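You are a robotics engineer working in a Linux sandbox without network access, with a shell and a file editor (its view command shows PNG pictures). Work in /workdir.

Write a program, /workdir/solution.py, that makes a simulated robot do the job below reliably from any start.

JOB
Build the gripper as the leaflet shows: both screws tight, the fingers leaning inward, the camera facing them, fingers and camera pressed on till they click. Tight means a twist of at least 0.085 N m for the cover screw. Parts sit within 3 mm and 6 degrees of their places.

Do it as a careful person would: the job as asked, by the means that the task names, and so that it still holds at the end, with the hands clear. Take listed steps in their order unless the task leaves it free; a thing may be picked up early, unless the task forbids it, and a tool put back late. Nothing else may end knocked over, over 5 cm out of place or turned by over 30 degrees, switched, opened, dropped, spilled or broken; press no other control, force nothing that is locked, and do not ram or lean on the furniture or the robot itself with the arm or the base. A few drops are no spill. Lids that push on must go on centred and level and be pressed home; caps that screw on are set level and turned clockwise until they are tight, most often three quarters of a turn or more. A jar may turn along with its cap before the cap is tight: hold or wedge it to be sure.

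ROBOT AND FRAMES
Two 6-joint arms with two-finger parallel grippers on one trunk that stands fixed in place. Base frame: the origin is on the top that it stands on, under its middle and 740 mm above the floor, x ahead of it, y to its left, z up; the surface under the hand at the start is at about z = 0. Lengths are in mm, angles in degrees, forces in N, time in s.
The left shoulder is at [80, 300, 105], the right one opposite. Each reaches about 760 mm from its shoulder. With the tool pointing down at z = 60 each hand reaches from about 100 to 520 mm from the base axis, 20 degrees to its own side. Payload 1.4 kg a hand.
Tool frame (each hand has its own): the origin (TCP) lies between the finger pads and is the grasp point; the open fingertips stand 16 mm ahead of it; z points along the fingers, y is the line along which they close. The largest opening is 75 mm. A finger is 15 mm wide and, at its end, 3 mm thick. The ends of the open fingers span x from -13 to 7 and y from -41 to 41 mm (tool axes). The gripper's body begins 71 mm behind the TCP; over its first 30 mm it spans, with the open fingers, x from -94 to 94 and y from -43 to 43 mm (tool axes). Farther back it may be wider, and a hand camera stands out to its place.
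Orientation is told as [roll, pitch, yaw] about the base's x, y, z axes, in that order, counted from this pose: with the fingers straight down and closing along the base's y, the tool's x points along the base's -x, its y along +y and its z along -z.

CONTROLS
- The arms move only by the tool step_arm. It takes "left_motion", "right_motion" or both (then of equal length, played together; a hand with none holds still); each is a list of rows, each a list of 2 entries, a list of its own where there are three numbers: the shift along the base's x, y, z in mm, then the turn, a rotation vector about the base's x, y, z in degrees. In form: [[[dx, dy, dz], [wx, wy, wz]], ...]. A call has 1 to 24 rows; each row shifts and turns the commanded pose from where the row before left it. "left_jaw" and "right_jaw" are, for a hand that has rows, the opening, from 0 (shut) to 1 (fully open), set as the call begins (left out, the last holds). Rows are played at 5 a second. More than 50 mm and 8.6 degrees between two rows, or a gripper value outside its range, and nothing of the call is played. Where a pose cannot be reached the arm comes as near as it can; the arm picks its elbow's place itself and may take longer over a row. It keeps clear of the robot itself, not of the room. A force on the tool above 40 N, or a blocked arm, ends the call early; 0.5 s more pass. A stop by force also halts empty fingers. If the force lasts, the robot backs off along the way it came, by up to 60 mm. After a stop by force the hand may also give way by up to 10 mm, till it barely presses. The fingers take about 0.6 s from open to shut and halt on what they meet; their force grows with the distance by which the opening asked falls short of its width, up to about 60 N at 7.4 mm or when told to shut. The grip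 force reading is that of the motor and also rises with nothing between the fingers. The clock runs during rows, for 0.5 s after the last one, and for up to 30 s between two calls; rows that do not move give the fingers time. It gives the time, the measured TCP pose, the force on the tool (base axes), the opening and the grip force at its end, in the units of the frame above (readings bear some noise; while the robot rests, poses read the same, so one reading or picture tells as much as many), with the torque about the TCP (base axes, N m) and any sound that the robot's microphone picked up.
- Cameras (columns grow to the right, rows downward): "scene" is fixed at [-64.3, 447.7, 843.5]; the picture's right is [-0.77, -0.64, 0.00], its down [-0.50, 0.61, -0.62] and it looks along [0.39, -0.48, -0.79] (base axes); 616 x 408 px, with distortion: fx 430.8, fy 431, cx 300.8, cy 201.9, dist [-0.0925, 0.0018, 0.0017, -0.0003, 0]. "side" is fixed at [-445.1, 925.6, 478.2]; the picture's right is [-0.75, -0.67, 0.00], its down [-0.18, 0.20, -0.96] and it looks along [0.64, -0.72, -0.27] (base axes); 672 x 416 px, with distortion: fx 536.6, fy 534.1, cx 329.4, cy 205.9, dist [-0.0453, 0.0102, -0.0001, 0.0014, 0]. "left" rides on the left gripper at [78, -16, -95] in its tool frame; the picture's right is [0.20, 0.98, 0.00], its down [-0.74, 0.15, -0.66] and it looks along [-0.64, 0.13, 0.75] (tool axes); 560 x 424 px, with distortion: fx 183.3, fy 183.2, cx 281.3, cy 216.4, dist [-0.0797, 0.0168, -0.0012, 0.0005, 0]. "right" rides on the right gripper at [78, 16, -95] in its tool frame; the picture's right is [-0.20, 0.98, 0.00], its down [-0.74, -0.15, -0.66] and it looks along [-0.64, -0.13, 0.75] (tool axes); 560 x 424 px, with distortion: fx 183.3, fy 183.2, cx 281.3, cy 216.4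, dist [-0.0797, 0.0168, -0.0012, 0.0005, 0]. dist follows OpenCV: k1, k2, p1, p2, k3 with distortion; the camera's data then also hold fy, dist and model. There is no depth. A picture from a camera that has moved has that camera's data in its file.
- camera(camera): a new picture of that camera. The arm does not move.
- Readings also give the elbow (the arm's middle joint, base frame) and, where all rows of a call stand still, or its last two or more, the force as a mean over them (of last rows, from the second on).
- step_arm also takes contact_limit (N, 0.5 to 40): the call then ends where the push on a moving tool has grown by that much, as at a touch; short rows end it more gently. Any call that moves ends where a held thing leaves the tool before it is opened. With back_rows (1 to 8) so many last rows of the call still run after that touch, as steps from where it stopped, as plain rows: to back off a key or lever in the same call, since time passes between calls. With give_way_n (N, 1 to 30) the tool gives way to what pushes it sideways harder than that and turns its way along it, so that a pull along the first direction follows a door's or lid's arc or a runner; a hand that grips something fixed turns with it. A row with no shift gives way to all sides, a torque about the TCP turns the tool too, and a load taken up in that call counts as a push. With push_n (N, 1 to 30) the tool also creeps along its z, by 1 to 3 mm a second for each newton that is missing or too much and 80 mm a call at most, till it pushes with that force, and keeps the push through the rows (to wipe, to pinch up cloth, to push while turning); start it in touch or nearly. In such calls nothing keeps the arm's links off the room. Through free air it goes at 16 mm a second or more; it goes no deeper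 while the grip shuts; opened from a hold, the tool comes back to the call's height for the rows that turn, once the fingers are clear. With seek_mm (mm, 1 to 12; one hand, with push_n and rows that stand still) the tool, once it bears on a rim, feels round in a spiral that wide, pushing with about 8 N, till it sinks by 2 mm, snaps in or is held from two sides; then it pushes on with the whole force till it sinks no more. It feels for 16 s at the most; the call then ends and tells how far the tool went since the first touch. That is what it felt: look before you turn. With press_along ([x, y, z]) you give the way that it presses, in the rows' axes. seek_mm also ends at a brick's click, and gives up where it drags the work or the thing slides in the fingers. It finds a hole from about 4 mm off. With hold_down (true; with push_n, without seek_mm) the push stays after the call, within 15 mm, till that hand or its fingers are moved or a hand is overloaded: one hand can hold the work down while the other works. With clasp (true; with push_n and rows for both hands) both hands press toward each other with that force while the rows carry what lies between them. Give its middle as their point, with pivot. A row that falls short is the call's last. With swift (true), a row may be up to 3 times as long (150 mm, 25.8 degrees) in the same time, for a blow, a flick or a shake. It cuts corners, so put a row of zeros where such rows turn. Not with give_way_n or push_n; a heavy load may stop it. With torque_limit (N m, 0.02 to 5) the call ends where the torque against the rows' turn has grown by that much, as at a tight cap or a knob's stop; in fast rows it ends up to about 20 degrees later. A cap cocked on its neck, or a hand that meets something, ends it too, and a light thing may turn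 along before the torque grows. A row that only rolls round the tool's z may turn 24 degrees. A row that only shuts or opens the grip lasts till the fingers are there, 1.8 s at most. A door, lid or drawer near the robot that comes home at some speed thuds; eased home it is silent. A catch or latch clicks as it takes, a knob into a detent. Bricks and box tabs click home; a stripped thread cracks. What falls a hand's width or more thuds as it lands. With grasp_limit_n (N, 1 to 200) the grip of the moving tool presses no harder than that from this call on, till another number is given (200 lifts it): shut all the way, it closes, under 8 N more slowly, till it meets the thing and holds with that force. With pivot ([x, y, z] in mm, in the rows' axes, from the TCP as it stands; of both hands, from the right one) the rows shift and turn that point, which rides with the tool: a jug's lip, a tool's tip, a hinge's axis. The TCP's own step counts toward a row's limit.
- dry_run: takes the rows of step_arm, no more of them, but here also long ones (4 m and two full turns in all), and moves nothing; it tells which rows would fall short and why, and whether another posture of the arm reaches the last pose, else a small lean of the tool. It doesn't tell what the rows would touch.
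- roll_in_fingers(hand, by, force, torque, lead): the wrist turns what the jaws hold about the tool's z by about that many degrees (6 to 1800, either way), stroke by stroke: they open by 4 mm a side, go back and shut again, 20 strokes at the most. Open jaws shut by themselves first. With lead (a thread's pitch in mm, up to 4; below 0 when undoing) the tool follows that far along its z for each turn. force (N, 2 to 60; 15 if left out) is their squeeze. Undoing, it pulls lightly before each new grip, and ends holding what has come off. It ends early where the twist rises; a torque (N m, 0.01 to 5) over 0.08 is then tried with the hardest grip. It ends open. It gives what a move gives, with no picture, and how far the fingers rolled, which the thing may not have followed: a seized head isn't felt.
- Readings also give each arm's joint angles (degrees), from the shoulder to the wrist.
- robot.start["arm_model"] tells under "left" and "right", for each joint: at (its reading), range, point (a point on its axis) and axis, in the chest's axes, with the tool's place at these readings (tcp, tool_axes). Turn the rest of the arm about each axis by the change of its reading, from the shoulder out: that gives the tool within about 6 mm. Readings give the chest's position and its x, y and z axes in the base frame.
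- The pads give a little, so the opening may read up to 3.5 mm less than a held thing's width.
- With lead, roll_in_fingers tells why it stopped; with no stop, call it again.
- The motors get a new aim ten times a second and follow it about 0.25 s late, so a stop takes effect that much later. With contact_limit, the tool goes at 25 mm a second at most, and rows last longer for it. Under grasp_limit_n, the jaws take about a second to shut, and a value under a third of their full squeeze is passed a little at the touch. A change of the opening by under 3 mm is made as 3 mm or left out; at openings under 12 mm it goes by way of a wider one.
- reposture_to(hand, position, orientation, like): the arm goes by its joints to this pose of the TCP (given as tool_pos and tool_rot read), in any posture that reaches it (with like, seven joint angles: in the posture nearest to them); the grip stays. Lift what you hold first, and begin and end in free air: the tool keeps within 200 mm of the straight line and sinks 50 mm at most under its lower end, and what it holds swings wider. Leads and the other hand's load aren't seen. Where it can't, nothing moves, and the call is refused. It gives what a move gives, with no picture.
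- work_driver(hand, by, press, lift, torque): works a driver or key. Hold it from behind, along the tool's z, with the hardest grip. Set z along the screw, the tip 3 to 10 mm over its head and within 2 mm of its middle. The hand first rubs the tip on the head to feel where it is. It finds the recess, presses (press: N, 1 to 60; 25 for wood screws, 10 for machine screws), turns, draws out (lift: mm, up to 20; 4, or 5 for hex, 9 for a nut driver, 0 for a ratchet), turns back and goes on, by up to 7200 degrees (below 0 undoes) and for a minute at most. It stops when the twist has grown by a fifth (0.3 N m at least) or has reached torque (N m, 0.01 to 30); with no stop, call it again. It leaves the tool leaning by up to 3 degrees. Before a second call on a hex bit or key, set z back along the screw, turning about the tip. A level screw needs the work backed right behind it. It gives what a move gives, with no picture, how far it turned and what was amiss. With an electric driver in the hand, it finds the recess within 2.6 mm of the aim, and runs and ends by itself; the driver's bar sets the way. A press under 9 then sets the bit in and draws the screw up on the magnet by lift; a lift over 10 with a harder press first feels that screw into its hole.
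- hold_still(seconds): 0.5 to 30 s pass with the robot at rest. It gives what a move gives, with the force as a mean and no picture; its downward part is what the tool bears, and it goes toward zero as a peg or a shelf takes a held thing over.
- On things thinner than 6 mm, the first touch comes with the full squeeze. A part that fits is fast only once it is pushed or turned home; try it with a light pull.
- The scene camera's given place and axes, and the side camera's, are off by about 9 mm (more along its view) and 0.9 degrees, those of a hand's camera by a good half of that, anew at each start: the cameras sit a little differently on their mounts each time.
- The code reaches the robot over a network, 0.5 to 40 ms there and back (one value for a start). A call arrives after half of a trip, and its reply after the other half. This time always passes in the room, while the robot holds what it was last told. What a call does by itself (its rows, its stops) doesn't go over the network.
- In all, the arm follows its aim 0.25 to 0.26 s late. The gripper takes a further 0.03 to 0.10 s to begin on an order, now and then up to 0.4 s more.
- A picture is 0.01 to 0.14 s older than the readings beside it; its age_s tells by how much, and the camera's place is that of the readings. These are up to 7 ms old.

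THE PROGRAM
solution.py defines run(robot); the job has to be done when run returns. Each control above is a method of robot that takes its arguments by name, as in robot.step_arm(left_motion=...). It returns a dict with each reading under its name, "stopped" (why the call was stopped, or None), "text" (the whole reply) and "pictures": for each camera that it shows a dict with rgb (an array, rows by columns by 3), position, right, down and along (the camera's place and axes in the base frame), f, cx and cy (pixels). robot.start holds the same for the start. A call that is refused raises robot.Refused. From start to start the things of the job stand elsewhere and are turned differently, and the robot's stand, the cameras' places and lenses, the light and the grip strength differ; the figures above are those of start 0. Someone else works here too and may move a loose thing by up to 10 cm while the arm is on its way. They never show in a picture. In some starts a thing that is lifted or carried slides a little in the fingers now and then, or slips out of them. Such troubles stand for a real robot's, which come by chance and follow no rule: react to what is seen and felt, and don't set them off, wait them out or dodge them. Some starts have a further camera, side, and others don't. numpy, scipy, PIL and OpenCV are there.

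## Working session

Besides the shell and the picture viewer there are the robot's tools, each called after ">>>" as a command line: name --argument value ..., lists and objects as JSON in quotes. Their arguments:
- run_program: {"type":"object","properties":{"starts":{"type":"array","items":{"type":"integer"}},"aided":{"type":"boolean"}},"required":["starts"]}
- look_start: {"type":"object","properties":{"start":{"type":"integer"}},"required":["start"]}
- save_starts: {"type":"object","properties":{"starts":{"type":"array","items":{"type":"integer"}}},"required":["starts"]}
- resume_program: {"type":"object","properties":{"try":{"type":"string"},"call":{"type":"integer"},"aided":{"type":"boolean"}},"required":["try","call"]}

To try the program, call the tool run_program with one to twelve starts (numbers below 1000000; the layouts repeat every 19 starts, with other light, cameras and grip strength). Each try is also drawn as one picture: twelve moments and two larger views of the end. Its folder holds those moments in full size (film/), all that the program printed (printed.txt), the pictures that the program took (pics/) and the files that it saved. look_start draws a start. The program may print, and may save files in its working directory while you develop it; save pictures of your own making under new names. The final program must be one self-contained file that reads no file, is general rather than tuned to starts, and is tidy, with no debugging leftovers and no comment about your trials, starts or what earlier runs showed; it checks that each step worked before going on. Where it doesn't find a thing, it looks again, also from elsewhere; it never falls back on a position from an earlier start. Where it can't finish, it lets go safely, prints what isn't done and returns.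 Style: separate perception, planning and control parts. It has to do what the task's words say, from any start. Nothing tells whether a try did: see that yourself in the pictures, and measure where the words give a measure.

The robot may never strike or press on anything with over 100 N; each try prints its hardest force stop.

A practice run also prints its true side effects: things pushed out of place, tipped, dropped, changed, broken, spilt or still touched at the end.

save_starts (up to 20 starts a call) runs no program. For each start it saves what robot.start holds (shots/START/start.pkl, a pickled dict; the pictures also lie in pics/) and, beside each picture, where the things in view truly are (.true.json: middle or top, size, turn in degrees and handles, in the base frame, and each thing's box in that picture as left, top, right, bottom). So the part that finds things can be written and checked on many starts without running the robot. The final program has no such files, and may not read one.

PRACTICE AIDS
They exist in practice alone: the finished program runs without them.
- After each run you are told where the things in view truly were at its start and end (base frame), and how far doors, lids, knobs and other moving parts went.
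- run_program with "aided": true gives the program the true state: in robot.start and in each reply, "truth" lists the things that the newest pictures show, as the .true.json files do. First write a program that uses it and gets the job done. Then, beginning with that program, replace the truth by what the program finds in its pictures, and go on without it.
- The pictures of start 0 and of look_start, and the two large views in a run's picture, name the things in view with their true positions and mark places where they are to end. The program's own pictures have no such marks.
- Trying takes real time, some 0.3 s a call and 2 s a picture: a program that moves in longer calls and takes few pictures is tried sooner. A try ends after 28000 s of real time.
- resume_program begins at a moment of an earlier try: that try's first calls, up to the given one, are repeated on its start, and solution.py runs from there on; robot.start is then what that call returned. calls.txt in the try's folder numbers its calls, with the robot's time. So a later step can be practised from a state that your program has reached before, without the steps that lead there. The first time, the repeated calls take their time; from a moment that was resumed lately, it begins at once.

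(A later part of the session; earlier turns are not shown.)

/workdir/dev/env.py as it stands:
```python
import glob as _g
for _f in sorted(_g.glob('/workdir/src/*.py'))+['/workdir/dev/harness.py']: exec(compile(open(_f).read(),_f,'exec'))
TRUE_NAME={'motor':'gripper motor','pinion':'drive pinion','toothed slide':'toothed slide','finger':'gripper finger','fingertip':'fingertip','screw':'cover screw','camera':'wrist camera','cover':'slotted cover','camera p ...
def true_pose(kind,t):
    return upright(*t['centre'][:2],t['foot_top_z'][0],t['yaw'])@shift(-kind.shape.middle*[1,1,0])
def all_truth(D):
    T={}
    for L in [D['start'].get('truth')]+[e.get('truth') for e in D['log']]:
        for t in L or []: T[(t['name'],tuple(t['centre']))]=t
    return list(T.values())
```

>>> run_program --starts '[202,203,204,205,206]' --aided false

```text
start 202: the program ran to its end; ended at 2991 s after 1704 calls; force stops 0; side effects: none; picture: runs/045_start202/film.png
truly, at the start (base frame, mm): gripper motor middle [378.0, -10.0, 19.0], turned 89.0 degrees; drive pinion middle [364.0, 330.0, 5.0], turned -142.0 degrees; toothed slide middle [395.0, 425.0, 14.0], turned -76.0 degrees; toothed slide middle [489.0, 354.0, 14.0], turned 177.0 degrees; slotted cover middle [280.0, 207.0, 8.0], turned 33.0 degrees; fingertip middle [260.0, -165.0, 12.0], turned -112.0 degrees; fingertip middle [500.0, -178.0, 12.0], turned -168.0 degrees; camera post middle [514.0, -49.0, 47.0], turned -80.0 degrees; cover screw middle [235.0, -22.0, 9.0], turned -128.0 degrees; cover screw middle [253.0, -67.0, 9.0], turned -9.0 degrees; gripper finger middle [432.0, 233.0, 30.0], turned -44.0 degrees; gripper finger middle [407.0, -240.0, 30.0], turned 180.0 degrees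; wrist camera middle [390.0, -126.0, 17.0], turned -130.0 degrees; t-handle hex key middle [522.0, -95.0, 57.0], turned -80.0 degrees; filament spool middle [665.0, -350.0, 31.0], turned -71.0 degrees; tool holder middle [512.0, -34.0, 13.0], turned -80.0 degrees
truly, at the end (base frame, mm): gripper motor middle [380.0, 120.0, 43.0], turned 89.0 degrees; drive pinion middle [380.0, 120.0, 57.0], turned 174.0 degrees; toothed slide middle [372.0, 109.0, 66.0], turned -89.0 degrees; toothed slide middle [388.0, 132.0, 66.0], turned 90.0 degrees; slotted cover middle [380.0, 120.0, 71.0], turned -90.0 degrees; fingertip middle [380.0, 105.0, 125.0], turned -89.0 degrees; fingertip middle [381.0, 136.0, 125.0], turned -90.0 degrees; camera post middle [433.0, 120.0, 75.0], turned 90.0 degrees; cover screw middle [412.0, 120.0, 64.0], turned 96.0 degrees; cover screw middle [348.0, 120.0, 64.0], turned -133.0 degrees; gripper finger middle [380.0, 93.0, 98.0], turned -90.0 degrees; gripper finger middle [380.0, 148.0, 98.0], turned 90.0 degrees; wrist camera middle [230.0, -2.0, 17.0], turned 120.0 degrees; t-handle hex key middle [523.0, -105.0, 57.0], turned -81.0 degrees; filament spool middle [665.0, -350.0, 31.0], turned -71.0 degrees; tool holder middle [513.0, -44.0, 13.0], turned -81.0 degrees
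Done: fit the motor.
Done: fit the pinion.
Done: fit the first slide.
Done: fit the second slide.
Done: fit the cover.
Done: fit the first screw.
Done: tighten the first screw.
Done: fit the second screw.
Done: tighten the second screw.
Done: fit the first finger.
Done: fit the second finger.
Done: fit the first fingertip.
Done: fit the second fingertip.
Trying to fit the camera post: it does not go in.
Trying to fit the camera post: it is stuck fast.
Trying to fit the camera post: it was not between the fingers.
Done: fit the camera post.
Trying to fit the camera: it does not go in.
Trying to fit the camera: it does not click.
Trying to fit the camera: it does not click.
Trying to fit the camera: it does not click.
Trying to fit the camera: it does not click.
Trying to fit the camera: it does not click.
Trying to fit the camera: it does not click.
Trying to fit the camera: it does not click.
Trying to fit the camera: it does not click.
Trying to fit the camera: the right arm fell short: stopped in row 9 (right hand): the arm was blocked; the commanded pose is now the measured one.
Trying to fit the camera: it does not click.
Trying to fit the camera: it does not click.
Not finished, as all tries to fit the camera have failed. Still to do: fit the camera, centre the slides.

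start 203: the program ran to its end; ended at 1316 s after 727 calls; force stops 0; side effects: none; picture: runs/045_start203/film.png
truly, at the start (base frame, mm): gripper motor middle [478.0, 376.0, 19.0], turned 22.0 degrees; drive pinion middle [147.0, 215.0, 5.0], turned -37.0 degrees; toothed slide middle [391.0, 194.0, 14.0], turned 121.0 degrees; toothed slide middle [293.0, 205.0, 14.0], turned -126.0 degrees; slotted cover middle [271.0, 382.0, 8.0], turned 34.0 degrees; fingertip middle [292.0, 128.0, 12.0], turned 19.0 degrees; camera post middle [411.0, -125.0, 47.0], turned -78.0 degrees; cover screw middle [319.0, -32.0, 9.0], turned -166.0 degrees; gripper finger middle [272.0, 6.0, 30.0], turned -21.0 degrees; gripper finger middle [348.0, -364.0, 30.0], turned -44.0 degrees; wrist camera middle [229.0, -176.0, 17.0], turned 163.0 degrees; t-handle hex key middle [420.0, -171.0, 57.0], turned -78.0 degrees; tool holder middle [408.0, -111.0, 13.0], turned -78.0 degrees; parts bin middle [655.0, 420.0, 63.0], turned -90.0 degrees; filament spool middle [665.0, -400.0, 31.0], turned -71.0 degrees; leaflet middle [623.0, 50.0, 133.0], turned -99.0 degrees
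truly, at the end (base frame, mm): gripper motor middle [380.0, 70.0, 43.0], turned -90.0 degrees; drive pinion middle [380.0, 71.0, 57.0], turned -180.0 degrees; toothed slide middle [388.0, 84.0, 66.0], turned 89.0 degrees; toothed slide middle [372.0, 58.0, 66.0], turned -90.0 degrees; slotted cover middle [380.0, 70.0, 71.0], turned -90.0 degrees; fingertip middle [380.0, 88.0, 125.0], turned 90.0 degrees; fingertip middle [380.0, 54.0, 125.0], turned -90.0 degrees; camera post middle [433.0, 70.0, 75.0], turned -90.0 degrees; cover screw middle [348.0, 70.0, 64.0], turned 160.0 degrees; cover screw middle [412.0, 70.0, 64.0], turned 64.0 degrees; gripper finger middle [380.0, 42.0, 98.0], turned -90.0 degrees; gripper finger middle [380.0, 100.0, 98.0], turned 90.0 degrees; wrist camera middle [429.0, 70.0, 124.0], turned -90.0 degrees; t-handle hex key middle [421.0, -171.0, 57.0], turned -78.0 degrees; tool holder middle [408.0, -111.0, 13.0], turned -78.0 degrees; parts bin middle [655.0, 420.0, 63.0], turned -90.0 degrees
Done: fit the motor.
Done: fit the pinion.
Done: fit the first slide.
Done: fit the second slide.
Done: fit the cover.
Done: fit the first screw.
Done: tighten the first screw.
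Done: fit the second screw.
Done: tighten the second screw.
Done: fit the first finger.
Done: fit the second finger.
Done: fit the first fingertip.
Done: fit the second fingertip.
Done: fit the camera post.
Done: fit the camera.
Done: centre the slides.
The gripper is built.

start 204: the program ran to its end; ended at 1463 s after 833 calls; force stops 0; side effects: none; picture: runs/045_start204/film.png
truly, at the start (base frame, mm): gripper motor middle [288.0, -99.0, 19.0], turned 96.0 degrees; drive pinion middle [286.0, 100.0, 5.0], turned 38.0 degrees; toothed slide middle [199.0, 300.0, 14.0], turned 28.0 degrees; toothed slide middle [396.0, -131.0, 14.0], turned -179.0 degrees; slotted cover middle [367.0, 210.0, 8.0], turned -30.0 degrees; fingertip middle [316.0, -375.0, 12.0], turned -82.0 degrees; fingertip middle [264.0, -8.0, 12.0], turned -5.0 degrees; camera post middle [513.0, -170.0, 47.0], turned -84.0 degrees; cover screw middle [310.0, 191.0, 9.0], turned 122.0 degrees; cover screw middle [246.0, -225.0, 9.0], turned -9.0 degrees; gripper finger middle [225.0, 140.0, 30.0], turned -126.0 degrees; gripper finger middle [397.0, -224.0, 30.0], turned 110.0 degrees; wrist camera middle [270.0, -293.0, 17.0], turned 140.0 degrees; t-handle hex key middle [518.0, -216.0, 57.0], turned -84.0 degrees; tool holder middle [512.0, -155.0, 13.0], turned -84.0 degrees; parts bin middle [655.0, 370.0, 63.0], turned -90.0 degrees
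truly, at the end (base frame, mm): gripper motor middle [380.0, 20.0, 43.0], turned 90.0 degrees; drive pinion middle [380.0, 21.0, 57.0], turned -1.0 degrees; toothed slide middle [387.0, 34.0, 66.0], turned 89.0 degrees; toothed slide middle [373.0, 8.0, 66.0], turned -90.0 degrees; slotted cover middle [380.0, 20.0, 71.0], turned -90.0 degrees; fingertip middle [380.0, 4.0, 125.0], turned 90.0 degrees; fingertip middle [380.0, 38.0, 125.0], turned 88.0 degrees; camera post middle [433.0, 20.0, 75.0], turned -89.0 degrees; cover screw middle [412.0, 20.0, 64.0], turned -15.0 degrees; cover screw middle [348.0, 20.0, 64.0], turned -144.0 degrees; gripper finger middle [380.0, 50.0, 98.0], turned 88.0 degrees; gripper finger middle [380.0, -8.0, 98.0], turned -90.0 degrees; wrist camera middle [429.0, 20.0, 124.0], turned -88.0 degrees; t-handle hex key middle [515.0, -217.0, 57.0], turned -87.0 degrees; tool holder middle [512.0, -155.0, 13.0], turned -87.0 degrees; parts bin middle [655.0, 370.0, 63.0], turned -90.0 degrees
Done: fit the motor.
Done: fit the pinion.
Done: fit the first slide.
Done: fit the second slide.
Done: fit the cover.
Done: fit the first screw.
Done: tighten the first screw.
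Done: fit the second screw.
Done: tighten the second screw.
Done: fit the first finger.
Done: fit the second finger.
Done: fit the first fingertip.
Done: fit the second fingertip.
Done: fit the camera post.
Trying to fit the camera: it is not where it was.
Done: fit the camera.
Done: centre the slides.
The gripper is built.

start 205: the program ran to its end; ended at 1684 s after 1026 calls; force stops 0; side effects: none; picture: runs/045_start205/film.png
truly, at the start (base frame, mm): gripper motor middle [508.0, -63.0, 19.0], turned -71.0 degrees; drive pinion middle [274.0, -34.0, 5.0], turned 135.0 degrees; toothed slide middle [366.0, 175.0, 14.0], turned 162.0 degrees; toothed slide middle [280.0, 203.0, 14.0], turned 37.0 degrees; slotted cover middle [330.0, 309.0, 8.0], turned 20.0 degrees; fingertip middle [430.0, 252.0, 12.0], turned -133.0 degrees; fingertip middle [310.0, 124.0, 12.0], turned 117.0 degrees; camera post middle [482.0, -230.0, 47.0], turned -89.0 degrees; cover screw middle [447.0, 148.0, 17.0], turned 62.0 degrees; cover screw middle [551.0, -198.0, 9.0], turned -118.0 degrees; gripper finger middle [272.0, 41.0, 30.0], turned 75.0 degrees; gripper finger middle [361.0, -39.0, 30.0], turned 44.0 degrees; wrist camera middle [360.0, -152.0, 17.0], turned -59.0 degrees; t-handle hex key middle [482.0, -277.0, 57.0], turned -89.0 degrees; tool holder middle [482.0, -215.0, 13.0], turned -89.0 degrees; filament spool middle [665.0, -400.0, 31.0], turned -71.0 degrees
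truly, at the end (base frame, mm): gripper motor middle [380.0, 70.0, 43.0], turned -90.0 degrees; drive pinion middle [380.0, 70.0, 57.0], turned -179.0 degrees; toothed slide middle [388.0, 83.0, 66.0], turned 90.0 degrees; toothed slide middle [372.0, 56.0, 66.0], turned -90.0 degrees; slotted cover middle [380.0, 70.0, 71.0], turned -90.0 degrees; fingertip middle [380.0, 53.0, 125.0], turned 89.0 degrees; fingertip middle [380.0, 86.0, 125.0], turned 90.0 degrees; camera post middle [433.0, 70.0, 75.0], turned -90.0 degrees; cover screw middle [348.0, 70.0, 64.0], turned -79.0 degrees; cover screw middle [412.0, 70.0, 64.0], turned -156.0 degrees; gripper finger middle [380.0, 40.0, 98.0], turned -90.0 degrees; gripper finger middle [380.0, 99.0, 98.0], turned 90.0 degrees; wrist camera middle [429.0, 70.0, 124.0], turned -90.0 degrees; t-handle hex key middle [482.0, -277.0, 57.0], turned -89.0 degrees; tool holder middle [481.0, -215.0, 13.0], turned -89.0 degrees; parts bin middle [655.0, 420.0, 63.0], turned -90.0 degrees
Done: fit the motor.
Done: fit the pinion.
Done: fit the first slide.
Done: fit the second slide.
Done: fit the cover.
Done: fit the first screw.
Done: tighten the first screw.
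Trying to fit the second screw: it is not where it was.
Done: fit the second screw.
Done: tighten the second screw.
Done: fit the first finger.
Done: fit the second finger.
Done: fit the first fingertip.
Done: fit the second fingertip.
Trying to fit the camera post: it does not go in.
Done: fit the camera post.
Done: fit the camera.
Done: centre the slides.
The gripper is built.

start 206: the program ran to its end; ended at 1315 s after 806 calls; force stops 0; side effects: none; picture: runs/045_start206/film.png
truly, at the start (base frame, mm): gripper motor middle [262.0, -124.0, 19.0], turned 96.0 degrees; drive pinion middle [168.0, 127.0, 5.0], turned 101.0 degrees; toothed slide middle [287.0, 114.0, 14.0], turned 110.0 degrees; toothed slide middle [317.0, 223.0, 14.0], turned -38.0 degrees; slotted cover middle [490.0, 97.0, 8.0], turned 83.0 degrees; fingertip middle [507.0, 4.0, 12.0], turned -36.0 degrees; fingertip middle [275.0, 42.0, 12.0], turned -22.0 degrees; camera post middle [460.0, -240.0, 47.0], turned -79.0 degrees; cover screw middle [239.0, -230.0, 9.0], turned 71.0 degrees; cover screw middle [254.0, -204.0, 9.0], turned -145.0 degrees; gripper finger middle [378.0, 137.0, 30.0], turned 171.0 degrees; gripper finger middle [460.0, -441.0, 30.0], turned 150.0 degrees; wrist camera middle [506.0, -93.0, 17.0], turned 33.0 degrees; t-handle hex key middle [469.0, -286.0, 57.0], turned -79.0 degrees; tool holder middle [457.0, -225.0, 13.0], turned -79.0 degrees; parts bin middle [655.0, 320.0, 63.0], turned -90.0 degrees
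truly, at the end (base frame, mm): gripper motor middle [380.0, -30.0, 43.0], turned 90.0 degrees; drive pinion middle [380.0, -29.0, 57.0], turned 90.0 degrees; toothed slide middle [388.0, -16.0, 66.0], turned 90.0 degrees; toothed slide middle [373.0, -42.0, 66.0], turned -90.0 degrees; slotted cover middle [380.0, -30.0, 71.0], turned 90.0 degrees; fingertip middle [380.0, -12.0, 125.0], turned -90.0 degrees; fingertip middle [381.0, -46.0, 125.0], turned 90.0 degrees; camera post middle [433.0, -30.0, 75.0], turned -91.0 degrees; cover screw middle [412.0, -30.0, 64.0], turned -68.0 degrees; cover screw middle [348.0, -30.0, 64.0], turned 93.0 degrees; gripper finger middle [380.0, 0.0, 98.0], turned 90.0 degrees; gripper finger middle [380.0, -58.0, 98.0], turned -90.0 degrees; wrist camera middle [429.0, -30.0, 124.0], turned -92.0 degrees; t-handle hex key middle [470.0, -286.0, 57.0], turned -79.0 degrees; tool holder middle [457.0, -225.0, 13.0], turned -79.0 degrees; parts bin middle [655.0, 320.0, 63.0], turned -90.0 degrees
Done: fit the motor.
Done: fit the pinion.
Done: fit the first slide.
Done: fit the second slide.
Done: fit the cover.
Done: fit the first screw.
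Done: tighten the first screw.
Done: fit the second screw.
Done: tighten the second screw.
Done: fit the first finger.
Done: fit the second finger.
Done: fit the first fingertip.
Done: fit the second fingertip.
Done: fit the camera post.
Done: fit the camera.
Done: centre the slides.
The gripper is built.
```

View /workdir/runs/045_start202/film.png

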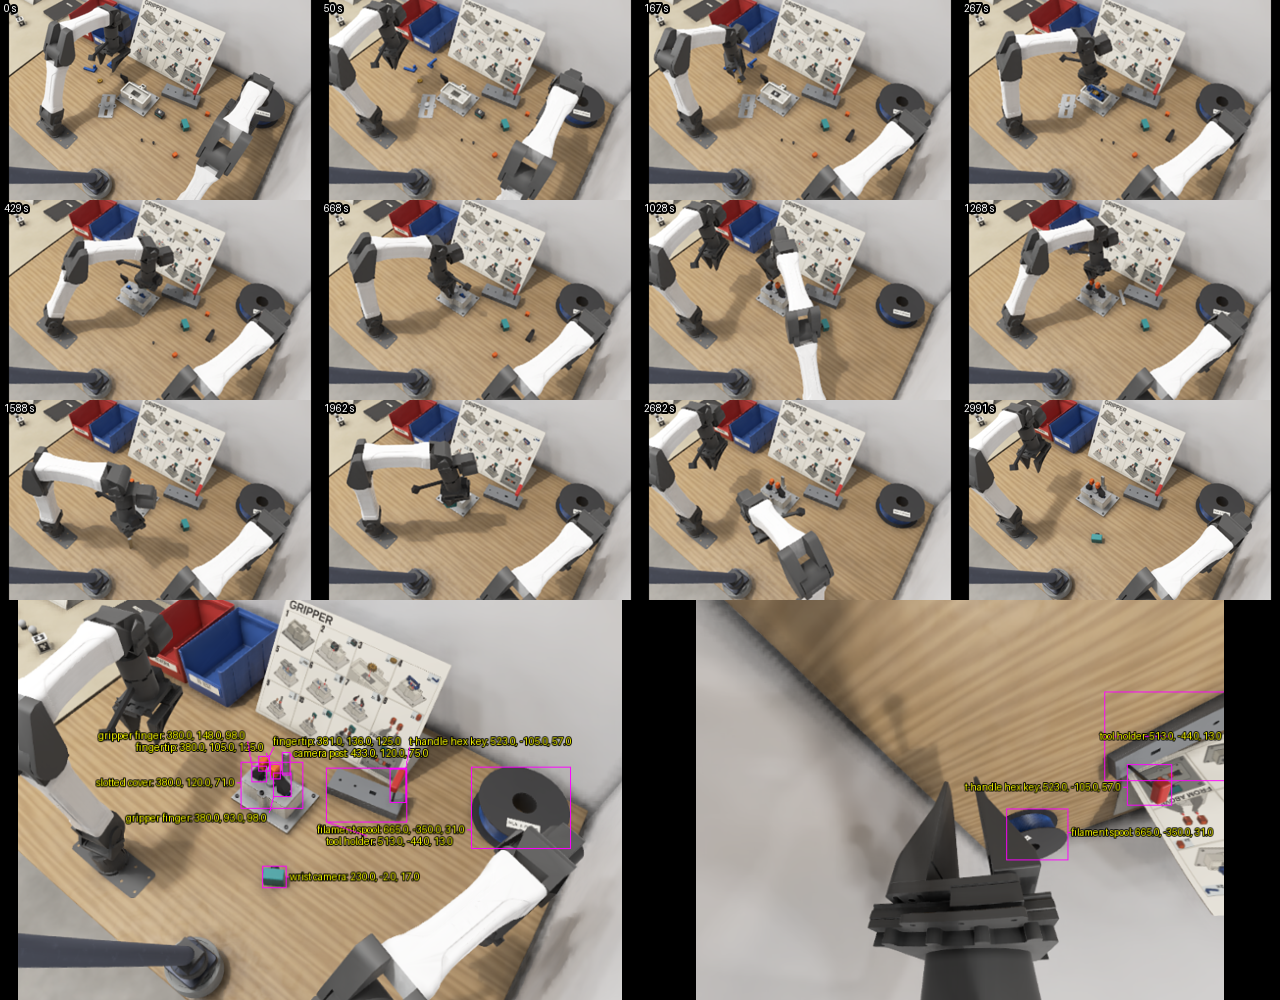

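```bash
cd /workdir; ls runs/045_start202; cat runs/045_start202/printed.txt | tail -40; ls runs/045_start202/pics | wc -l; cat dev/harness.py; cat dev/wrapper_solution.py
```

```text
calls.txt
film
film.png
pics
printed.txt
solution.py
Done: fit the motor.
Done: fit the pinion.
Done: fit the first slide.
Done: fit the second slide.
Done: fit the cover.
Done: fit the first screw.
Done: tighten the first screw.
Done: fit the second screw.
Done: tighten the second screw.
Done: fit the first finger.
Done: fit the second finger.
Done: fit the first fingertip.
Done: fit the second fingertip.
Trying to fit the camera post: it does not go in.
Trying to fit the camera post: it is stuck fast.
Trying to fit the camera post: it was not between the fingers.
Done: fit the camera post.
Trying to fit the camera: it does not go in.
Trying to fit the camera: it does not click.
Trying to fit the camera: it does not click.
Trying to fit the camera: it does not click.
Trying to fit the camera: it does not click.
Trying to fit the camera: it does not click.
Trying to fit the camera: it does not click.
Trying to fit the camera: it does not click.
Trying to fit the camera: it does not click.
Trying to fit the camera: the right arm fell short: stopped in row 9 (right hand): the arm was blocked; the commanded pose is now the measured one.
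Trying to fit the camera: it does not click.
Trying to fit the camera: it does not click.
Not finished, as all tries to fit the camera have failed. Still to do: fit the camera, centre the slides.
712
"dev harness: exec'd after the src files"
import pickle,time,os,json,sys
np.set_printoptions(suppress=True,linewidth=170,precision=2)
T0=time.time()
class Spy:
    "counts calls, keeps truth"
    def __init__(s,robot,n=0): s._r=robot; s.wait={}; s.n=n; s.start=robot.start; s.Refused=robot.Refused; s.truth=None; s.all=[(0,robot.start.get('truth') or [])] if robot.start else []
    def __getattr__(s,k):
        f=getattr(s._r,k)
        def g(**a):
            t0=time.time(); r=f(**a); s.n+=1; s.wait[k]=round(s.wait.get(k,0)+time.time()-t0,1)
            odd={k:v for k,v in r.items() if v and not k.startswith(('left_','right_','left joints','right joints','chest','text','truth','time_s','pictures','taken'))}
            if odd: print('  !',s.n,odd)
            if r.get('truth'):
                s.truth=r['truth']; s.all.append((s.n,r['truth']))
            return r
        return g
def _shared():
    S={k:v for k,v in globals().items() if isinstance(v,(Kind,type)) and k[0].isalpha() and getattr(v,'__module__',None)==Kind.__module__}
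    return S
class _P(pickle.Pickler):
    def persistent_id(s,o):
        if isinstance(o,Spy): return 'robot'
        if isinstance(o,(Kind,type)):
            for k,v in s.sh.items():
                if v is o: return k
    def reducer_override(s,o):
        if isinstance(o,Picture):
            d=dict(o.__dict__); d['rgb']=d['rgb'].astype(np.uint8); d['_maps']={}
            return object.__new__,(Picture,),d
        return NotImplemented
class _U(pickle.Unpickler):
    def persistent_load(s,k): return s.robot if k=='robot' else globals()[k]
def _set(self,d): self.__dict__.update(d); self.rgb=self.rgb.astype(np.float32)
Picture.__setstate__=_set
def save(o,name):
    with open(name,'wb') as f: p=_P(f); p.sh=_shared(); p.dump(o)
def load(name,robot=None):
    with open(name,'rb') as f: u=_U(f); u.robot=robot; return u.load()
def checkpoint(b,name):
    n=b.rig.robot.n; b.truths=b.rig.robot.all if name in('survey','stock') else None; save((n,b),f'ck_{name}.pkl'); print(f'== {name}: call {n}, t={b.rig.reading["time_s"]} real {time.time()-T0:.0f} cpu {time.process_time():.0f} wait {b.rig.robot.wait}')
def resume(robot,path):
    spy=Spy(robot); spy.n,b=load(path,spy)
    b.__dict__.setdefault('lost',[]); b.__dict__.setdefault('misleading',[]); b.planner.__dict__.setdefault('attempts',[])
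    for a in b.arms.values(): a.__dict__.setdefault('shut',False)
    if not isinstance(b.lost,list): b.lost=[b.lost]
    if b.seats:
        old={s.name:s.thing for s in b.seats}; b.seats=leaflet(b.scene.all(HOUSING)[0])
        for s in b.seats: s.thing=old.get(s.name)
        if 'todo' in b.__dict__: b.todo={n:f for n,f in b.steps() if n in b.todo}
        else: b.todo={n:f for n,f in b.steps() if not any(n.endswith('the '+d) for d in b.done)}
    return b
def overlay(b,picture,things,centre=None,half=45,size=450,draw=True):
    "zoomed crop with believed outlines"
    B=b.belief; B.aim(picture)
    c=apply(B.seen(things[0],picture)[0],things[0].kind.shape.middle) if centre is None else apply(picture.view,centre)
    uv=picture.project(c); r=half*picture.focal[0]/c[2]; k=size/(2*r)
    M=np.array([[k,0,size/2-k*uv[0]],[0,k,size/2-k*uv[1]]])
    im=cv2.warpAffine((255*(picture.rgb/255)**.7).astype(np.uint8),M,(size,size),flags=cv2.INTER_CUBIC)
    for i,t in enumerate(things if draw else []):
        o=Outline(picture,t.kind.shape,B.seen(t,picture)[0],b.scene.occluders(picture,t))
        for p in o.pixel@M[:,:2].T+M[:,2]: cv2.circle(im,tuple(np.round(p*8).astype(int)),6,[(255,0,0),(0,255,0),(255,255,0),(255,0,255)][i%4],-1,cv2.LINE_AA,3)
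    return im
def sheet(ims,cols,out='/tmp/a.png'):
    h=max(i.shape[0] for i in ims); w=max(i.shape[1] for i in ims); W=np.zeros((-(-len(ims)//cols)*h,cols*w,3),np.uint8)
    for k,i in enumerate(ims): W[k//cols*h:k//cols*h+i.shape[0],k%cols*w:k%cols*w+i.shape[1]]=i
    cv2.imwrite(out,W[...,::-1])
def sd(b,thing,other):
    p,s=b.belief.relative(thing,other,b.rig.postures); return np.sqrt(np.diag(s@b.belief.cov@s.T))
def _f(x):
    if isinstance(x,Grip): return f"G({yaw_of(x.base):.0f},w{x.width},lip{x.lip:.0f})"
    if isinstance(x,(float,np.floating)): return f'{x:.2f}'
    if isinstance(x,np.ndarray): return '['+' '.join(_f(v) for v in x)+']'
    if isinstance(x,(list,tuple)): return '('+','.join(_f(v) for v in x)+')'
    return str(x)
def log(*a): print(*map(_f,a),flush=True)
SNAPS=[]
def snap(b,things,half=None):
    SNAPS.append(overlay(b,b.picture,things,half=half or things[0].kind.shape.radius+15,size=330))
    k=(len(SNAPS)-1)//12; sheet(SNAPS[12*k:],4,f'ov{k}.png')
def truly(b,kind):
    H=upright(*b.scene.all(HOUSING)[0].pose[:2,3],0,yaw_of(b.scene.all(HOUSING)[0].pose))
    log('truth',[(as_step(inv(H)@true_pose(kind,t))[[0,1,2,5]],{k:v for k,v in t.items() if k not in('name','centre','yaw','size','foot_top_z','box')}) for t in b.rig.robot.truth or [] if t['name']==TRUE_NAME[kind.name]])

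def truth_of(b,thing):
    "true minus believed middle (base axes), yaw, tilt true/believed"
    P=b.belief.located(thing,b.rig.postures)[0]; c=apply(P,thing.kind.shape.middle)
    T=[t for t in b.rig.robot.truth or [] if t['name']==TRUE_NAME[thing.kind.name]]
    if not T: return 'T-'
    t=min(T,key=lambda t:norm(np.array(t['centre'])-c)); d=np.array(t['centre'])-c
    dy=wrap(t['yaw']-yaw_of(P),thing.kind.period) if thing.kind.period else 0
    return f"T[{d[0]:.1f} {d[1]:.1f} {d[2]:.1f} y{dy:.0f} t{t['tilt']}/{angle_between(P[:3,2],EZ):.0f}]"
def drive(robot,job,ck=None):
    "run job(b) with the log in a file; print only the gist"
    import contextlib,traceback
    with open('log.txt','w',buffering=1) as f, contextlib.redirect_stdout(f):
        b=resume(robot,ck) if ck else Builder(Spy(robot))
        try: job(b); print('* FINISHED')
        except Exception as e:
            print('*',repr(e)); traceback.print_exc(file=f)
            try: checkpoint(b,'end')
            except Exception: pass
        b.withdraw()
    L=open('log.txt').read().split('\n'); names=('Trying','drift','The ')
    print('\n'.join([l[:150] for l in L if l.startswith(names+('*',))][:30])); print([l for l in L if l.startswith('==')][-1:])
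def pic_from(b,path,start,opening=20):
    "rebuild a Picture from a try's pics folder"
    d=json.load(open(path[:-4]+'.json')); d['rgb']=cv2.imread(path)[...,::-1].copy(); hand='left' if 'left' in os.path.basename(path) else 'right'
    mount=inv(read_pose(start,hand))@camera_pose(start['pictures'][hand]); q=b.belief.chains[hand].solve(camera_pose(d)@inv(mount))[0][0]
    P=Picture(d,hand,{**dict.fromkeys(HANDS,PARKED),hand:q},dict.fromkeys(HANDS,opening)); b.belief.aim(P); return P
def slides_truth(b):
    T=b.rig.robot.truth or []; g=lambda n:[t for t in T if t['name']==n]; out=[]
    for n,d in (('toothed slide',26),('gripper finger',58),('fingertip',34)):
        if len(g(n))==2: out.append((abs(g(n)[0]['centre'][1]-g(n)[1]['centre'][1])-d)/2)
    return out,[wrap(t['yaw'],30) for t in g('drive pinion')]
def pics_by_call(run):
    import glob
    files=sorted([f for f in glob.glob(f'/workdir/runs/{run}/pics/*.png') if f.endswith(('left.png','right.png')) and not os.path.basename(f).startswith('000_')],key=lambda f:int(os.path.basename(f).split('_')[0]))
    calls=[int(l.split()[0]) for l in open(f'/workdir/runs/{run}/calls.txt') if l.split()[-1]=='camera']
    assert len(files)==len(calls),(len(files),len(calls))
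    return dict(zip(calls,files))
import sys; sys.path.insert(0,'/workdir/dev')
from env import *
def run(robot):
    drive(robot,Builder.build)
```

```bash
cd /workdir; grep -n "POST" src/c_parts.py; grep -n "def post" -A16 src/c_parts.py; grep -n "def camera" -A20 src/c_parts.py; sed -n 1,75p src/c_parts.py; cat dev/env.py; head -5 runs/045_start202/calls.txt; ls runs/045_start202/film
```

```text
192:POST = Kind("camera post", post_shape(), PALE, 180, [box(14, 8, 0, 85)], flips=True)
90:def post_shape():
91-    return Shape().loft([ring(oblong(11.6, 5.6), 0), *chamfered(14, 8, 1.2, 85, 1.2)], paint=PALE, soft=(1, 2)).finish(1.5)
92-
93-
94-def camera_shape():
95-    """Its lens looks along -y."""
96-    shape = Shape().loft(chamfered(42, 24, 0, 34, 1.5, radius=3), paint=TEAL, soft=(1, 2)).socket(14.3, 8.3, 10, TEAL)
97-    return shape.prism(disc(17.6, (0, 20.2)), 12, 20, kind="boss", paint=DARK, soft=(1,), pose=FORWARD).finish(1.2)
98-
99-
100-def holder_shape():
101-    return Shape().prism(oblong(170, 60), 0, 26, paint=PALE).finish(3)
102-
103-
104-def key_shape():
105-    """Only its handle."""
106-    return Shape().prism(oblong(16, 56), 92, 106, paint=RED).finish(2)
94:def camera_shape():
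95-    """Its lens looks along -y."""
96-    shape = Shape().loft(chamfered(42, 24, 0, 34, 1.5, radius=3), paint=TEAL, soft=(1, 2)).socket(14.3, 8.3, 10, TEAL)
97-    return shape.prism(disc(17.6, (0, 20.2)), 12, 20, kind="boss", paint=DARK, soft=(1,), pose=FORWARD).finish(1.2)
98-
99-
100-def holder_shape():
101-    return Shape().prism(oblong(170, 60), 0, 26, paint=PALE).finish(3)
102-
103-
104-def key_shape():
105-    """Only its handle."""
106-    return Shape().prism(oblong(16, 56), 92, 106, paint=RED).finish(2)
107-
108-
109-def box(length, width, bottom, top, at=(0, 0)):
110-    return np.array([[at[0] - length / 2, at[1] - width / 2, bottom], [at[0] + length / 2, at[1] + width / 2, top]])
111-
112-
113-@dataclass(eq=False)
114-class Kind:


# ----------------------------------------------------------------------------
# The parts
# ----------------------------------------------------------------------------

WOOD, DARK, PALE, BLUE, TEAL, GOLD, ORANGE, RED, BLACK = range(9)
TRAY, RIM, LID = 52.05, 62.55, 66.5
FORWARD = frame(rot([90, 0, 0]))


def chamfered(length, width, bottom, top, chamfer, at=(0, 0), radius=0.0):
    outline = oblong(length, width, radius, at)
    return [ring(outline, bottom), ring(outline, top - chamfer),
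            ring(oblong(length - 2 * chamfer, width - 2 * chamfer, 0.6 * radius, at), top)]


def eared_outline():
    body, ear = oblong(124, 63, 4), oblong(22, 80, 5.7)
    return np.vstack([body[:4], [[11, 31.5]], ear[:8], [[-11, 31.5]], body[4:12],
                      [[-11, -31.5]], ear[8:], [[11, -31.5]], body[12:]])


def housing_shape():
    shape = Shape().prism(oblong(159.1, 121.2, at=(0, 9.05)), 0, 8, paint=PALE, mute=(0,))
    for x, y in itertools.product((70, -70), (60.05, -41.95)):
        shape.prism(disc(8.5, (x, y), 12), 8, 12, kind="boss", paint=DARK, soft=(1,))
    shape.prism(eared_outline(), 20.1, RIM, paint=PALE)
    shape.prism(oblong(111, 47.8), TRAY, RIM, kind="pocket", paint=PALE, soft=(0,))
    shape.prism(oblong(40.55, 24.6), 25, TRAY, kind="pocket", paint=PALE, mute=(0,))
    for k in (1, -1):
        shape.prism(disc(6.3, (0, 32 * k), 12), RIM - 10, RIM, kind="pocket", paint=PALE, mute=(0,))
        shape.prism(disc(4.1, (50 * k, 27.5 * k), 8), RIM, RIM + 3.3, kind="boss", paint=PALE, soft=(0, 1))
    shape.prism(oblong(22.15, 18.25, at=(0, 53)), 20.1, TRAY, paint=PALE)
    shape.prism(oblong(14.3, 8.35, at=(0, 53)), 30, TRAY, kind="pocket", paint=PALE, mute=(0,))
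    return shape.finish(2.5)


def motor_shape():
    shape = Shape().prism(oblong(40, 24.2, 1.5), 0, 27, paint=DARK)
    shape.prism(disc(14.2), 27, 28.2, kind="boss", paint=PALE, soft=(0,))
    shape.loft(chamfered(6.1, 6.1, 28.2, 38, 1.25), kind="boss", paint=PALE, soft=(1,))
    return shape.finish(1.2)


def pinion_shape():
    tooth = np.array([[9.55, -1.42], [12, -1.46], [14, -0.55], [14, 0.55], [12, 1.46], [9.55, 1.42]])
    outline = np.vstack([tooth @ rot([0, 0, 30 * k])[:2, :2].T for k in range(12)])
    return Shape().prism(outline, 0, 8.9, paint=GOLD).prism(oblong(6.4, 6.4), 0, 8.9, kind="bore", paint=GOLD).finish(1)


def rack_shape():
    """Its origin lies under the peg."""
    outline = [[-54, -23.5], [8, -23.5], [8, 8.05], [-8, 8.05], [-8, -14.45]]
    for x in -14 - 2 * np.pi * np.arange(7):
        outline += [[x + 2.3, -14.45], [x + 0.67, -10.03], [x - 0.67, -10.03], [max(x - 2.3, -54), -14.45]]
    shape = Shape().prism(outline, 0, 9.9, paint=BLUE)
    return shape.loft(chamfered(10, 12, 9.9, 28, 1.5), kind="boss", paint=BLUE, soft=(1,)).finish(1.2)


def cover_shape():
    shape = Shape().prism(eared_outline(), 0, 3.9, paint=PALE)
    for k in (1, -1):
        for outline in (disc(6.7, (0, 32 * k), 12), disc(4.7, (50 * k, 27.5 * k), 10), oblong(30.9, 13, at=(36 * k, 0))):
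            shape.prism(outline, 0, 3.9, kind="bore", paint=PALE)
    knob = [ring(disc(d, sides=24), z) for d, z in ((21.9, 3.9), (21.9, 14.6), (20, 16))]
    return shape.loft(knob, kind="boss", paint=PALE, soft=(0, 1, 2)).finish(2)


def screw_shape():
    """A little slimmer than it is, as blur makes a black thing look."""
    shape = Shape().loft([ring(disc(d), z) for d, z in ((4.3, 0.2), (5.2, 0.8), (5.2, 12))], paint=BLACK, soft=(0, 1, 2))
    shape.loft([ring(disc(d), z) for d, z in ((9.5, 12), (9.5, 17.3), (8.6, 17.8))], paint=BLACK, soft=(1, 2))
    return shape.prism(disc(5.2), 15, 17.8, kind="pocket", paint=BLACK, mute=(0,), soft=(1,)).finish(0.8)

import glob as _g
for _f in sorted(_g.glob('/workdir/src/*.py'))+['/workdir/dev/harness.py']: exec(compile(open(_f).read(),_f,'exec'))
TRUE_NAME={'motor':'gripper motor','pinion':'drive pinion','toothed slide':'toothed slide','finger':'gripper finger','fingertip':'fingertip','screw':'cover screw','camera':'wrist camera','cover':'slotted cover','camera post':'camera post','tool holder':'tool holder','key':'t-handle hex key'}
def true_pose(kind,t):
    return upright(*t['centre'][:2],t['foot_top_z'][0],t['yaw'])@shift(-kind.shape.middle*[1,1,0])
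def all_truth(D):
    T={}
    for L in [D['start'].get('truth')]+[e.get('truth') for e in D['log']]:
        for t in L or []: T[(t['name'],tuple(t['centre']))]=t
    return list(T.values())
1 1.7 s step_arm
2 3.4 s step_arm
3 5.0 s step_arm
4 6.7 s step_arm
5 8.6 s step_arm
00_0s.png
01_50s.png
02_167s.png
03_267s.png
04_429s.png
05_668s.png
06_1028s.png
07_1268s.png
08_1588s.png
09_1962s.png
10_2682s.png
11_2991s.png
```

```bash
cd /workdir; sed -n 113,210p src/c_parts.py; for d in runs/04[0-4]*; do [ -f $d/log.txt ] && { echo $d; awk '/^camera post/{p=1} p&&/^(left|pushed|Trying|camera )/' $d/log.txt | cut -c1-170; }; done
```

```text
@dataclass(eq=False)
class Kind:
    """A sort of thing. It looks the same when turned by period, and also upside down if it flips.

    How such a thing lies is told by its "up": the direction in its own axes that points upward.
    """
    name: str
    shape: Shape
    colour: int
    period: float
    boxes: list
    count: int = 1
    flips: bool = False

    @cached_property
    def likenesses(self):
        """The motions after which it looks and fits the same."""
        turns = np.array([upright(0, 0, 0, turn) for turn in np.arange(0, 360, self.period or 15)])
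        return np.vstack([turns, turns @ turned_about(self.shape.middle, [180, 0, 0])]) if self.flips else turns

    def alignment(self, pose, other):
        """The likeness that turns a pose most nearly as the other is turned."""
        return self.likenesses[((pose @ self.likenesses) * other)[:, :3, :3].sum((1, 2)).argmax()]

    def unlike(self, pose, other):
        """The angle between two of its poses, as far as it shows."""
        return norm(rotvec((inv(other) @ pose @ self.alignment(pose, other))[:3, :3]))

    def apart(self, ups, up):
        """The angles between some ways to lie and another, as far as they show."""
        return angle_between(np.expand_dims(ups, -2), self.likenesses[:, :3, :3] @ up).min(-1)

    def lying(self, up):
        """Its pose on a level surface, with its middle over the origin."""
        axes = levelling(up)
        return frame(axes, [*-(axes @ self.shape.middle)[:2], -(self.shape.hull @ axes[2]).min()])

    @cached_property
    def centre(self):
        """Its centre of gravity."""
        return np.average(np.mean(self.boxes, 1), 0, [np.prod(high - low) for low, high in self.boxes])

    def toppled(self, ups):
        """How it comes to rest on a level surface, let go in each of these ways."""
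        levers = self.centre - self.shape.hull
        for step in np.geomspace(0.06, 0.004, 500):
            lever = levers[(ups @ levers.T).argmax(1)]
            ups = unit(ups - step * unit(lever - ups * (lever * ups).sum(1, keepdims=True)))
        return -self.shape.facets[(ups @ self.shape.facets.T).argmin(1)]

    @cached_property
    def rests(self):
        """The ways in which it is likely to lie, the upright one first."""
        ends, counts = np.unique(self.toppled(directions(1000)), axis=0, return_counts=True)
        rests = [EZ]
        for up in ends[np.argsort(-counts)]:
            if counts[self.apart(ends, up) < 12].sum() > 15 and self.apart(rests, up).min() > 12:
                rests.append(up)
        return rests


PLATE = [box(159, 121, 0, 8, (0, 9))] + [box(8.5, 8.5, 8, 12, at) for at in itertools.product((70, -70), (60, -42))]
HOUSING = Kind("housing", housing_shape(), PALE, 360,
               PLATE + [box(22, 18, 20, TRAY, (0, 53)), box(124, 63, 8, TRAY)]
               + [box(124, 7.6, TRAY, RIM, (0, 27.7 * k)) for k in (1, -1)]
               + [box(6.5, 63, TRAY, RIM, (58.75 * k, 0)) for k in (1, -1)]
               + [box(22, 9, 20, RIM, (0, 35.5 * k)) for k in (1, -1)]
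               + [box(4, 4, RIM, RIM + 3.3, (50 * k, 27.5 * k)) for k in (1, -1)])
HOLDER = Kind("tool holder", holder_shape(), PALE, 180, [box(170, 60, 0, 26)])
MOTOR = Kind("motor", motor_shape(), DARK, 180, [box(40, 24, 0, 27), box(6, 6, 27, 38)])
PINION = Kind("pinion", pinion_shape(), GOLD, 90, [box(28, 14, 0, 9), box(14, 28, 0, 9), box(23, 23, 0, 9)], flips=True)
RACK = Kind("toothed slide", rack_shape(), BLUE, 360,
            [box(62, 13.5, 0, 10, (-23, -16.75)), box(16, 31.5, 0, 10, (0, -7.75)), box(10, 12, 10, 28)], 2)
COVER = Kind("cover", cover_shape(), PALE, 180, [box(124, 63, 0, 4), box(22, 80, 0, 4), box(20, 20, 4, 16)])
SCREW = Kind("screw", screw_shape(), BLACK, 0, [box(5, 5, 0, 12), box(9, 9, 12, 18)], 2)
FINGER = Kind("finger", finger_shape(), DARK, 360,
              [box(20, 22, 0, 20), box(23, 21.5, 20, 29, (-4, 0)), box(20, 20, 29, 38, (-10.5, 0)),
               box(17, 18, 38, 46.5, (-16, 0)), box(6, 10, 46.5, 60, (-19, 0))], 2)
TIP = Kind("fingertip", tip_shape(), ORANGE, 180, [box(14, 18, 0, 23)], 2)
POST = Kind("camera post", post_shape(), PALE, 180, [box(14, 8, 0, 85)], flips=True)
CAMERA = Kind("camera", camera_shape(), TEAL, 360, [box(42, 24, 0, 34), box(17, 8, 11.5, 29, (0, -16))])
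KEY = Kind("key", key_shape(), RED, 180, [box(20, 60, 88, 108), box(8, 8, 22, 88)])


JAW_PROFILE = np.array([[15.5, -4.3, 0, 2.75], [0.5, -17.9, 0, 5.3], [-11.3, -28.9, 0.8, 7.5],
                        [-31.5, -47.5, 2.1, 15.8], [-50.5, -67.6, 3.5, 24], [-64, -94, 3.5, 25], [-74, -94, 3.5, 25]])
JAW_FRONT = 6.6


def jaw_shape(side):
    """The robot's own finger on that side of the tool, the jaws being shut."""
    rings = [ring((np.array([[JAW_FRONT, inner], [JAW_FRONT, outer], [rear, outer], [rear, inner]]) * [1, side])[::side], z)
             for z, rear, inner, outer in JAW_PROFILE[::-1]]
    return Shape().loft(rings[2:], paint=DARK, mute=(0, 1, 2, 3)).loft(rings[:3], kind="cover").finish(1.5)


JAWS = {side: jaw_shape(side) for side in (1, -1)}
PALM = Shape().prism(oblong(102, 90, at=(-44, 0)), -100, -56).prism(disc(64, (-44, 0), 8), -200, -100).finish(50)
runs/040_start15
camera post 0.31 right G(90,w14,lip0) 0.97 [-0.00 0.00 1.00] None ([230.00 0.00],[0.00 0.00 1.00])
camera post 0.90 left G(0,w8,lip0) 0.90 [-0.00 0.00 1.00] 0 False
pushed 8.00 [-1.43 0.19 -0.99] [0.10 -0.20 7.90] ()
left (0.75,0.66) [-0.03 -0.07 0.10 -0.02 0.02 0.65] T[0.3 -0.3 0.2 y-1 t0/0]
camera 0.78 left G(0,w32,lip0) 0.78 [-0.00 -0.00 1.00] 0 False
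pushed 25.50 [-1.72 -2.08 -4.78] [0.03 0.07 20.27] (snap)
left (None,0.75) [0.00 0.15 0.12 -0.17 -0.05 0.15] T[0.1 -0.2 -0.3 y-0 t0/0]
runs/040_start3
camera post 0.26 right G(90,w14,lip0) 0.97 [-0.00 0.00 1.00] None ([230.00 0.00],[0.00 0.00 1.00])
camera post 0.90 left G(0,w8,lip0) 0.90 [-0.00 0.00 1.00] 0 False
pushed 8.00 [-1.85 -0.57 -0.05] [1.00 -0.38 7.89] ()
left (0.82,0.84) [-0.19 0.04 -0.04 0.05 -0.09 -0.37] T[-0.2 -0.7 0.3 y0 t0/0]
camera 0.31 right G(0,w32,lip0) 0.78 [0.00 0.00 1.00] None ([230.00 4.00],[0.00 0.00 1.00])
camera 0.78 left G(0,w32,lip0) 0.78 [0.00 -0.00 1.00] 0 False
pushed 25.50 [-3.36 -2.93 -3.80] [0.43 0.25 19.36] (snap)
left (None,0.83) [-0.01 -0.01 0.72 -0.14 -0.03 0.56] T[-0.4 -1.1 -0.9 y-1 t0/0]
runs/042_start4
camera post 0.60 right G(90,w14,lip0) 0.90 [-0.00 -0.00 1.00] 0 False
pushed 8.00 [0.08 -0.40 -2.24] [-0.73 -0.76 7.01] ()
left (None,0.68) [-0.07 0.43 2.01 -0.44 -0.02 -0.32] T[-0.6 -0.4 -1.8 y1 t0/0]
camera 0.21 right G(-90,w42,lip0) 0.60 [-0.00 -0.00 1.00] None ([228.00 3.46],[0.00 0.00 1.00])
camera 0.78 right G(90,w42,lip0) 0.78 [0.00 -0.00 1.00] 0 False
pushed 25.50 [-0.96 -5.26 -8.02] [-0.73 -0.40 19.82] (snap)
left (None,0.83) [0.14 -0.19 -1.63 -0.16 -0.08 0.11] T[-1.3 0.8 -0.4 y-0 t0/1]
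runs/042_start6
camera post 0.90 right G(180,w8,lip0) 0.90 [-0.00 -0.00 1.00] 0 False
pushed 8.00 [1.47 0.64 -1.32] [-0.99 -0.79 7.04] ()
left (0.79,0.73) [0.03 0.06 0.07 -0.08 0.04 -0.50] T[-0.8 -0.8 0.2 y0 t0/0]
camera 0.90 left G(90,w42,lip0) 0.90 [0.00 0.00 1.00] 0 False
pushed 25.50 [-2.37 -0.99 -1.33] [-0.07 0.36 20.74] (snap)
left (None,0.80) [-0.15 0.05 0.10 -0.04 -0.02 -0.03] T[-1.0 -1.1 -0.1 y0 t0/0]
runs/042_start7
camera post 0.50 left G(0,w8,lip0) 0.50 [0.00 0.00 1.00] 0 False
camera post: the left arm cannot reach that far
camera post 0.54 right G(30,w14.018289445406172,lip0) 0.54 [-0.00 -0.00 1.00] None ([229.96 -0.08],[-0.00 -0.00 1.00])
camera post 0.90 left G(-90,w14,lip0) 0.90 [0.00 0.00 1.00] 1 False
pushed 8.00 [-0.74 -0.15 -1.49] [-1.19 0.49 6.32] ()
left (None,0.87) [-0.22 0.04 0.23 0.07 -0.25 0.49] T[-0.6 -0.7 0.0 y-3 t0/0]
camera 0.31 right G(-90,w42,lip0) 0.97 [-0.00 -0.00 1.00] None ([228.00 -3.46],[0.00 0.00 1.00])
camera 0.78 left G(90,w42,lip0) 0.78 [0.00 -0.00 1.00] 0 False
pushed 25.50 [-0.49 -4.41 -5.74] [-0.33 0.62 20.42] (snap)
left (None,0.81) [0.06 0.20 1.38 -0.24 0.12 0.05] T[-0.9 -0.8 -1.0 y-0 t0/0]
runs/042_start8
runs/043_start13
camera post 0.78 left G(0,w8,lip0) 0.78 [0.00 0.00 1.00] 0 False
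pushed 8.00 [0.12 -0.61 -0.98] [-0.27 0.02 7.10] ()
left (None,0.80) [0.03 -0.13 0.17 0.02 -0.02 0.28] T[0.5 -0.2 0.1 y-0 t0/0]
camera 0.90 left G(90,w42,lip0) 0.90 [-0.00 0.00 1.00] 0 False
pushed 25.50 [0.33 -1.29 -5.01] [-1.02 0.08 19.67] (snap)
left (None,0.79) [-0.07 0.13 0.34 -0.03 0.13 -0.21] T[0.3 -1.1 -1.0 y-0 t0/0]
runs/043_start14
camera post 0.78 right G(90,w14,lip0) 0.90 [0.00 -0.00 1.00] 0 False
pushed 8.00 [-0.29 -1.22 -1.85] [-0.34 -0.41 7.61] ()
left (None,0.70) [0.00 0.06 0.55 -0.06 0.11 -0.28] T[-0.8 -0.1 -0.3 y0 t0/0]
camera 0.78 right G(180,w32,lip0) 0.78 [0.00 -0.00 1.00] 0 False
pushed 25.50 [1.17 -1.93 -6.92] [-1.18 -0.39 19.46] (snap)
left (None,0.80) [-0.06 0.33 0.22 -0.08 -0.06 0.09] T[-0.9 -0.3 -1.1 y1 t0/0]
runs/043_start7
camera post 0.78 right G(90,w14,lip0) 0.78 [-0.00 0.00 1.00] 0 False
pushed 8.00 [1.59 0.21 -1.51] [-0.50 -0.74 6.78] ()
left (None,0.65) [0.31 0.07 0.25 -0.03 0.19 -0.09] T[-0.6 0.6 0.0 y1 t0/0]
camera 0.31 right G(-90,w42,lip0) 0.97 [-0.00 -0.00 1.00] None ([226.54 2.00],[0.00 0.00 1.00])
camera 0.78 right G(90,w42,lip0) 0.78 [-0.00 -0.00 1.00] 0 False
pushed 21.25 [3.17 -5.21 -1.90] [-0.03 -0.32 16.56] (snap)
left (None,0.80) [-0.09 -0.00 0.99 -0.22 -0.19 0.38] T[-0.5 0.8 -0.8 y-0 t0/0]
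runs/043_start8
camera post 0.68 left G(0,w8,lip0) 0.68 [-0.00 0.00 1.00] 0 False
pushed 8.00 [-0.71 -0.12 -5.42] [-0.29 0.13 7.00] ()
left (None,0.78) [0.09 0.10 -0.54 -0.05 0.03 -0.10] T[0.8 -1.2 0.8 y0 t0/0]
camera 0.35 right G(0,w32,lip0) 0.88 [0.00 -0.00 1.00] None ([226.54 -2.00],[0.00 0.00 1.00])
camera 0.90 left G(90,w42,lip0) 0.90 [0.00 0.00 1.00] 0 False
pushed 25.50 [-0.23 -5.78 -3.98] [-0.71 0.11 18.85] (snap)
left (None,0.81) [0.13 -0.07 0.12 -0.03 0.13 -0.03] T[1.0 -1.9 0.0 y1 t0/0]
runs/044_start1
camera post 0.78 right G(90,w14,lip0) 0.78 [-0.00 0.00 1.00] 0 False
Trying to fit the camera post: it does not go in.
camera post 0.84 left G(-90,w14,lip0) 0.90 [-0.00 -0.00 1.00] 1 False
pushed 8.00 [-0.43 -0.84 -0.09] [0.89 -0.44 7.86] ()
left (None,0.88) [-0.15 -0.22 -0.67 0.31 -0.21 0.56] T[0.1 -0.8 0.9 y-1 t0/0]
camera 0.78 right G(180,w32,lip0) 0.78 [0.00 0.00 1.00] 0 False
pushed 25.50 [-0.46 -2.82 -5.07] [-0.71 -0.55 19.54] (snap)
left (None,0.82) [-0.21 0.04 0.61 -0.06 0.12 -0.14] T[-0.2 -1.5 0.2 y0 t0/0]
runs/044_start16
camera post 0.90 right G(90,w14,lip0) 0.90 [-0.00 0.00 1.00] 0 False
pushed 8.00 [-0.17 -0.62 -1.49] [-1.55 -1.04 6.33] ()
left (None,0.78) [-0.10 0.20 1.11 -0.23 -0.00 -0.65] T[-1.0 0.1 -0.8 y1 t0/0]
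camera 0.31 right G(0,w32,lip0) 0.97 [0.00 -0.00 1.00] None ([230.00 4.00],[0.00 0.00 1.00])
camera 0.78 right G(90,w42,lip0) 0.78 [0.00 0.00 1.00] 0 False
pushed 25.50 [1.50 -9.69 -7.18] [0.20 0.10 20.88] (snap)
left (None,0.80) [-0.10 -0.16 -0.25 -0.31 -0.23 0.64] T[-1.1 -0.3 -0.6 y1 t0/1]
runs/044_start2
camera post 0.90 right G(90,w14,lip0) 0.90 [-0.00 0.00 1.00] 0 False
pushed 8.00 [0.67 0.24 -1.19] [-0.86 -0.71 7.26] ()
left (None,0.81) [0.28 0.07 0.10 -0.04 0.21 0.05] T[-0.7 1.0 0.2 y1 t0/0]
camera 0.68 left G(0,w32,lip0) 0.68 [0.00 -0.00 1.00] 0 False
pushed 25.50 [-4.54 -3.32 -7.64] [-0.06 0.01 19.69] (snap)
left (None,0.83) [-0.01 0.04 0.01 0.19 -0.12 -0.27] T[-0.8 1.0 -0.0 y0 t0/0]
runs/044_start9
camera post 0.78 right G(180,w8,lip0) 0.78 [-0.00 -0.00 1.00] 0 False
pushed 8.00 [1.08 -0.46 -2.17] [1.08 0.75 8.01] ()
left (None,0.89) [0.08 0.21 -0.21 -0.16 0.07 0.35] T[-0.7 -0.3 0.5 y-0 t0/0]
camera 0.78 right G(90,w42,lip0) 0.78 [0.00 0.00 1.00] 0 False
pushed 25.50 [-1.04 -5.09 -6.76] [-0.28 -0.71 19.94] (snap)
left (None,0.82) [-0.28 -0.05 0.08 0.05 -0.17 0.21] T[-0.5 -0.2 -0.1 y-0 t0/0]
```

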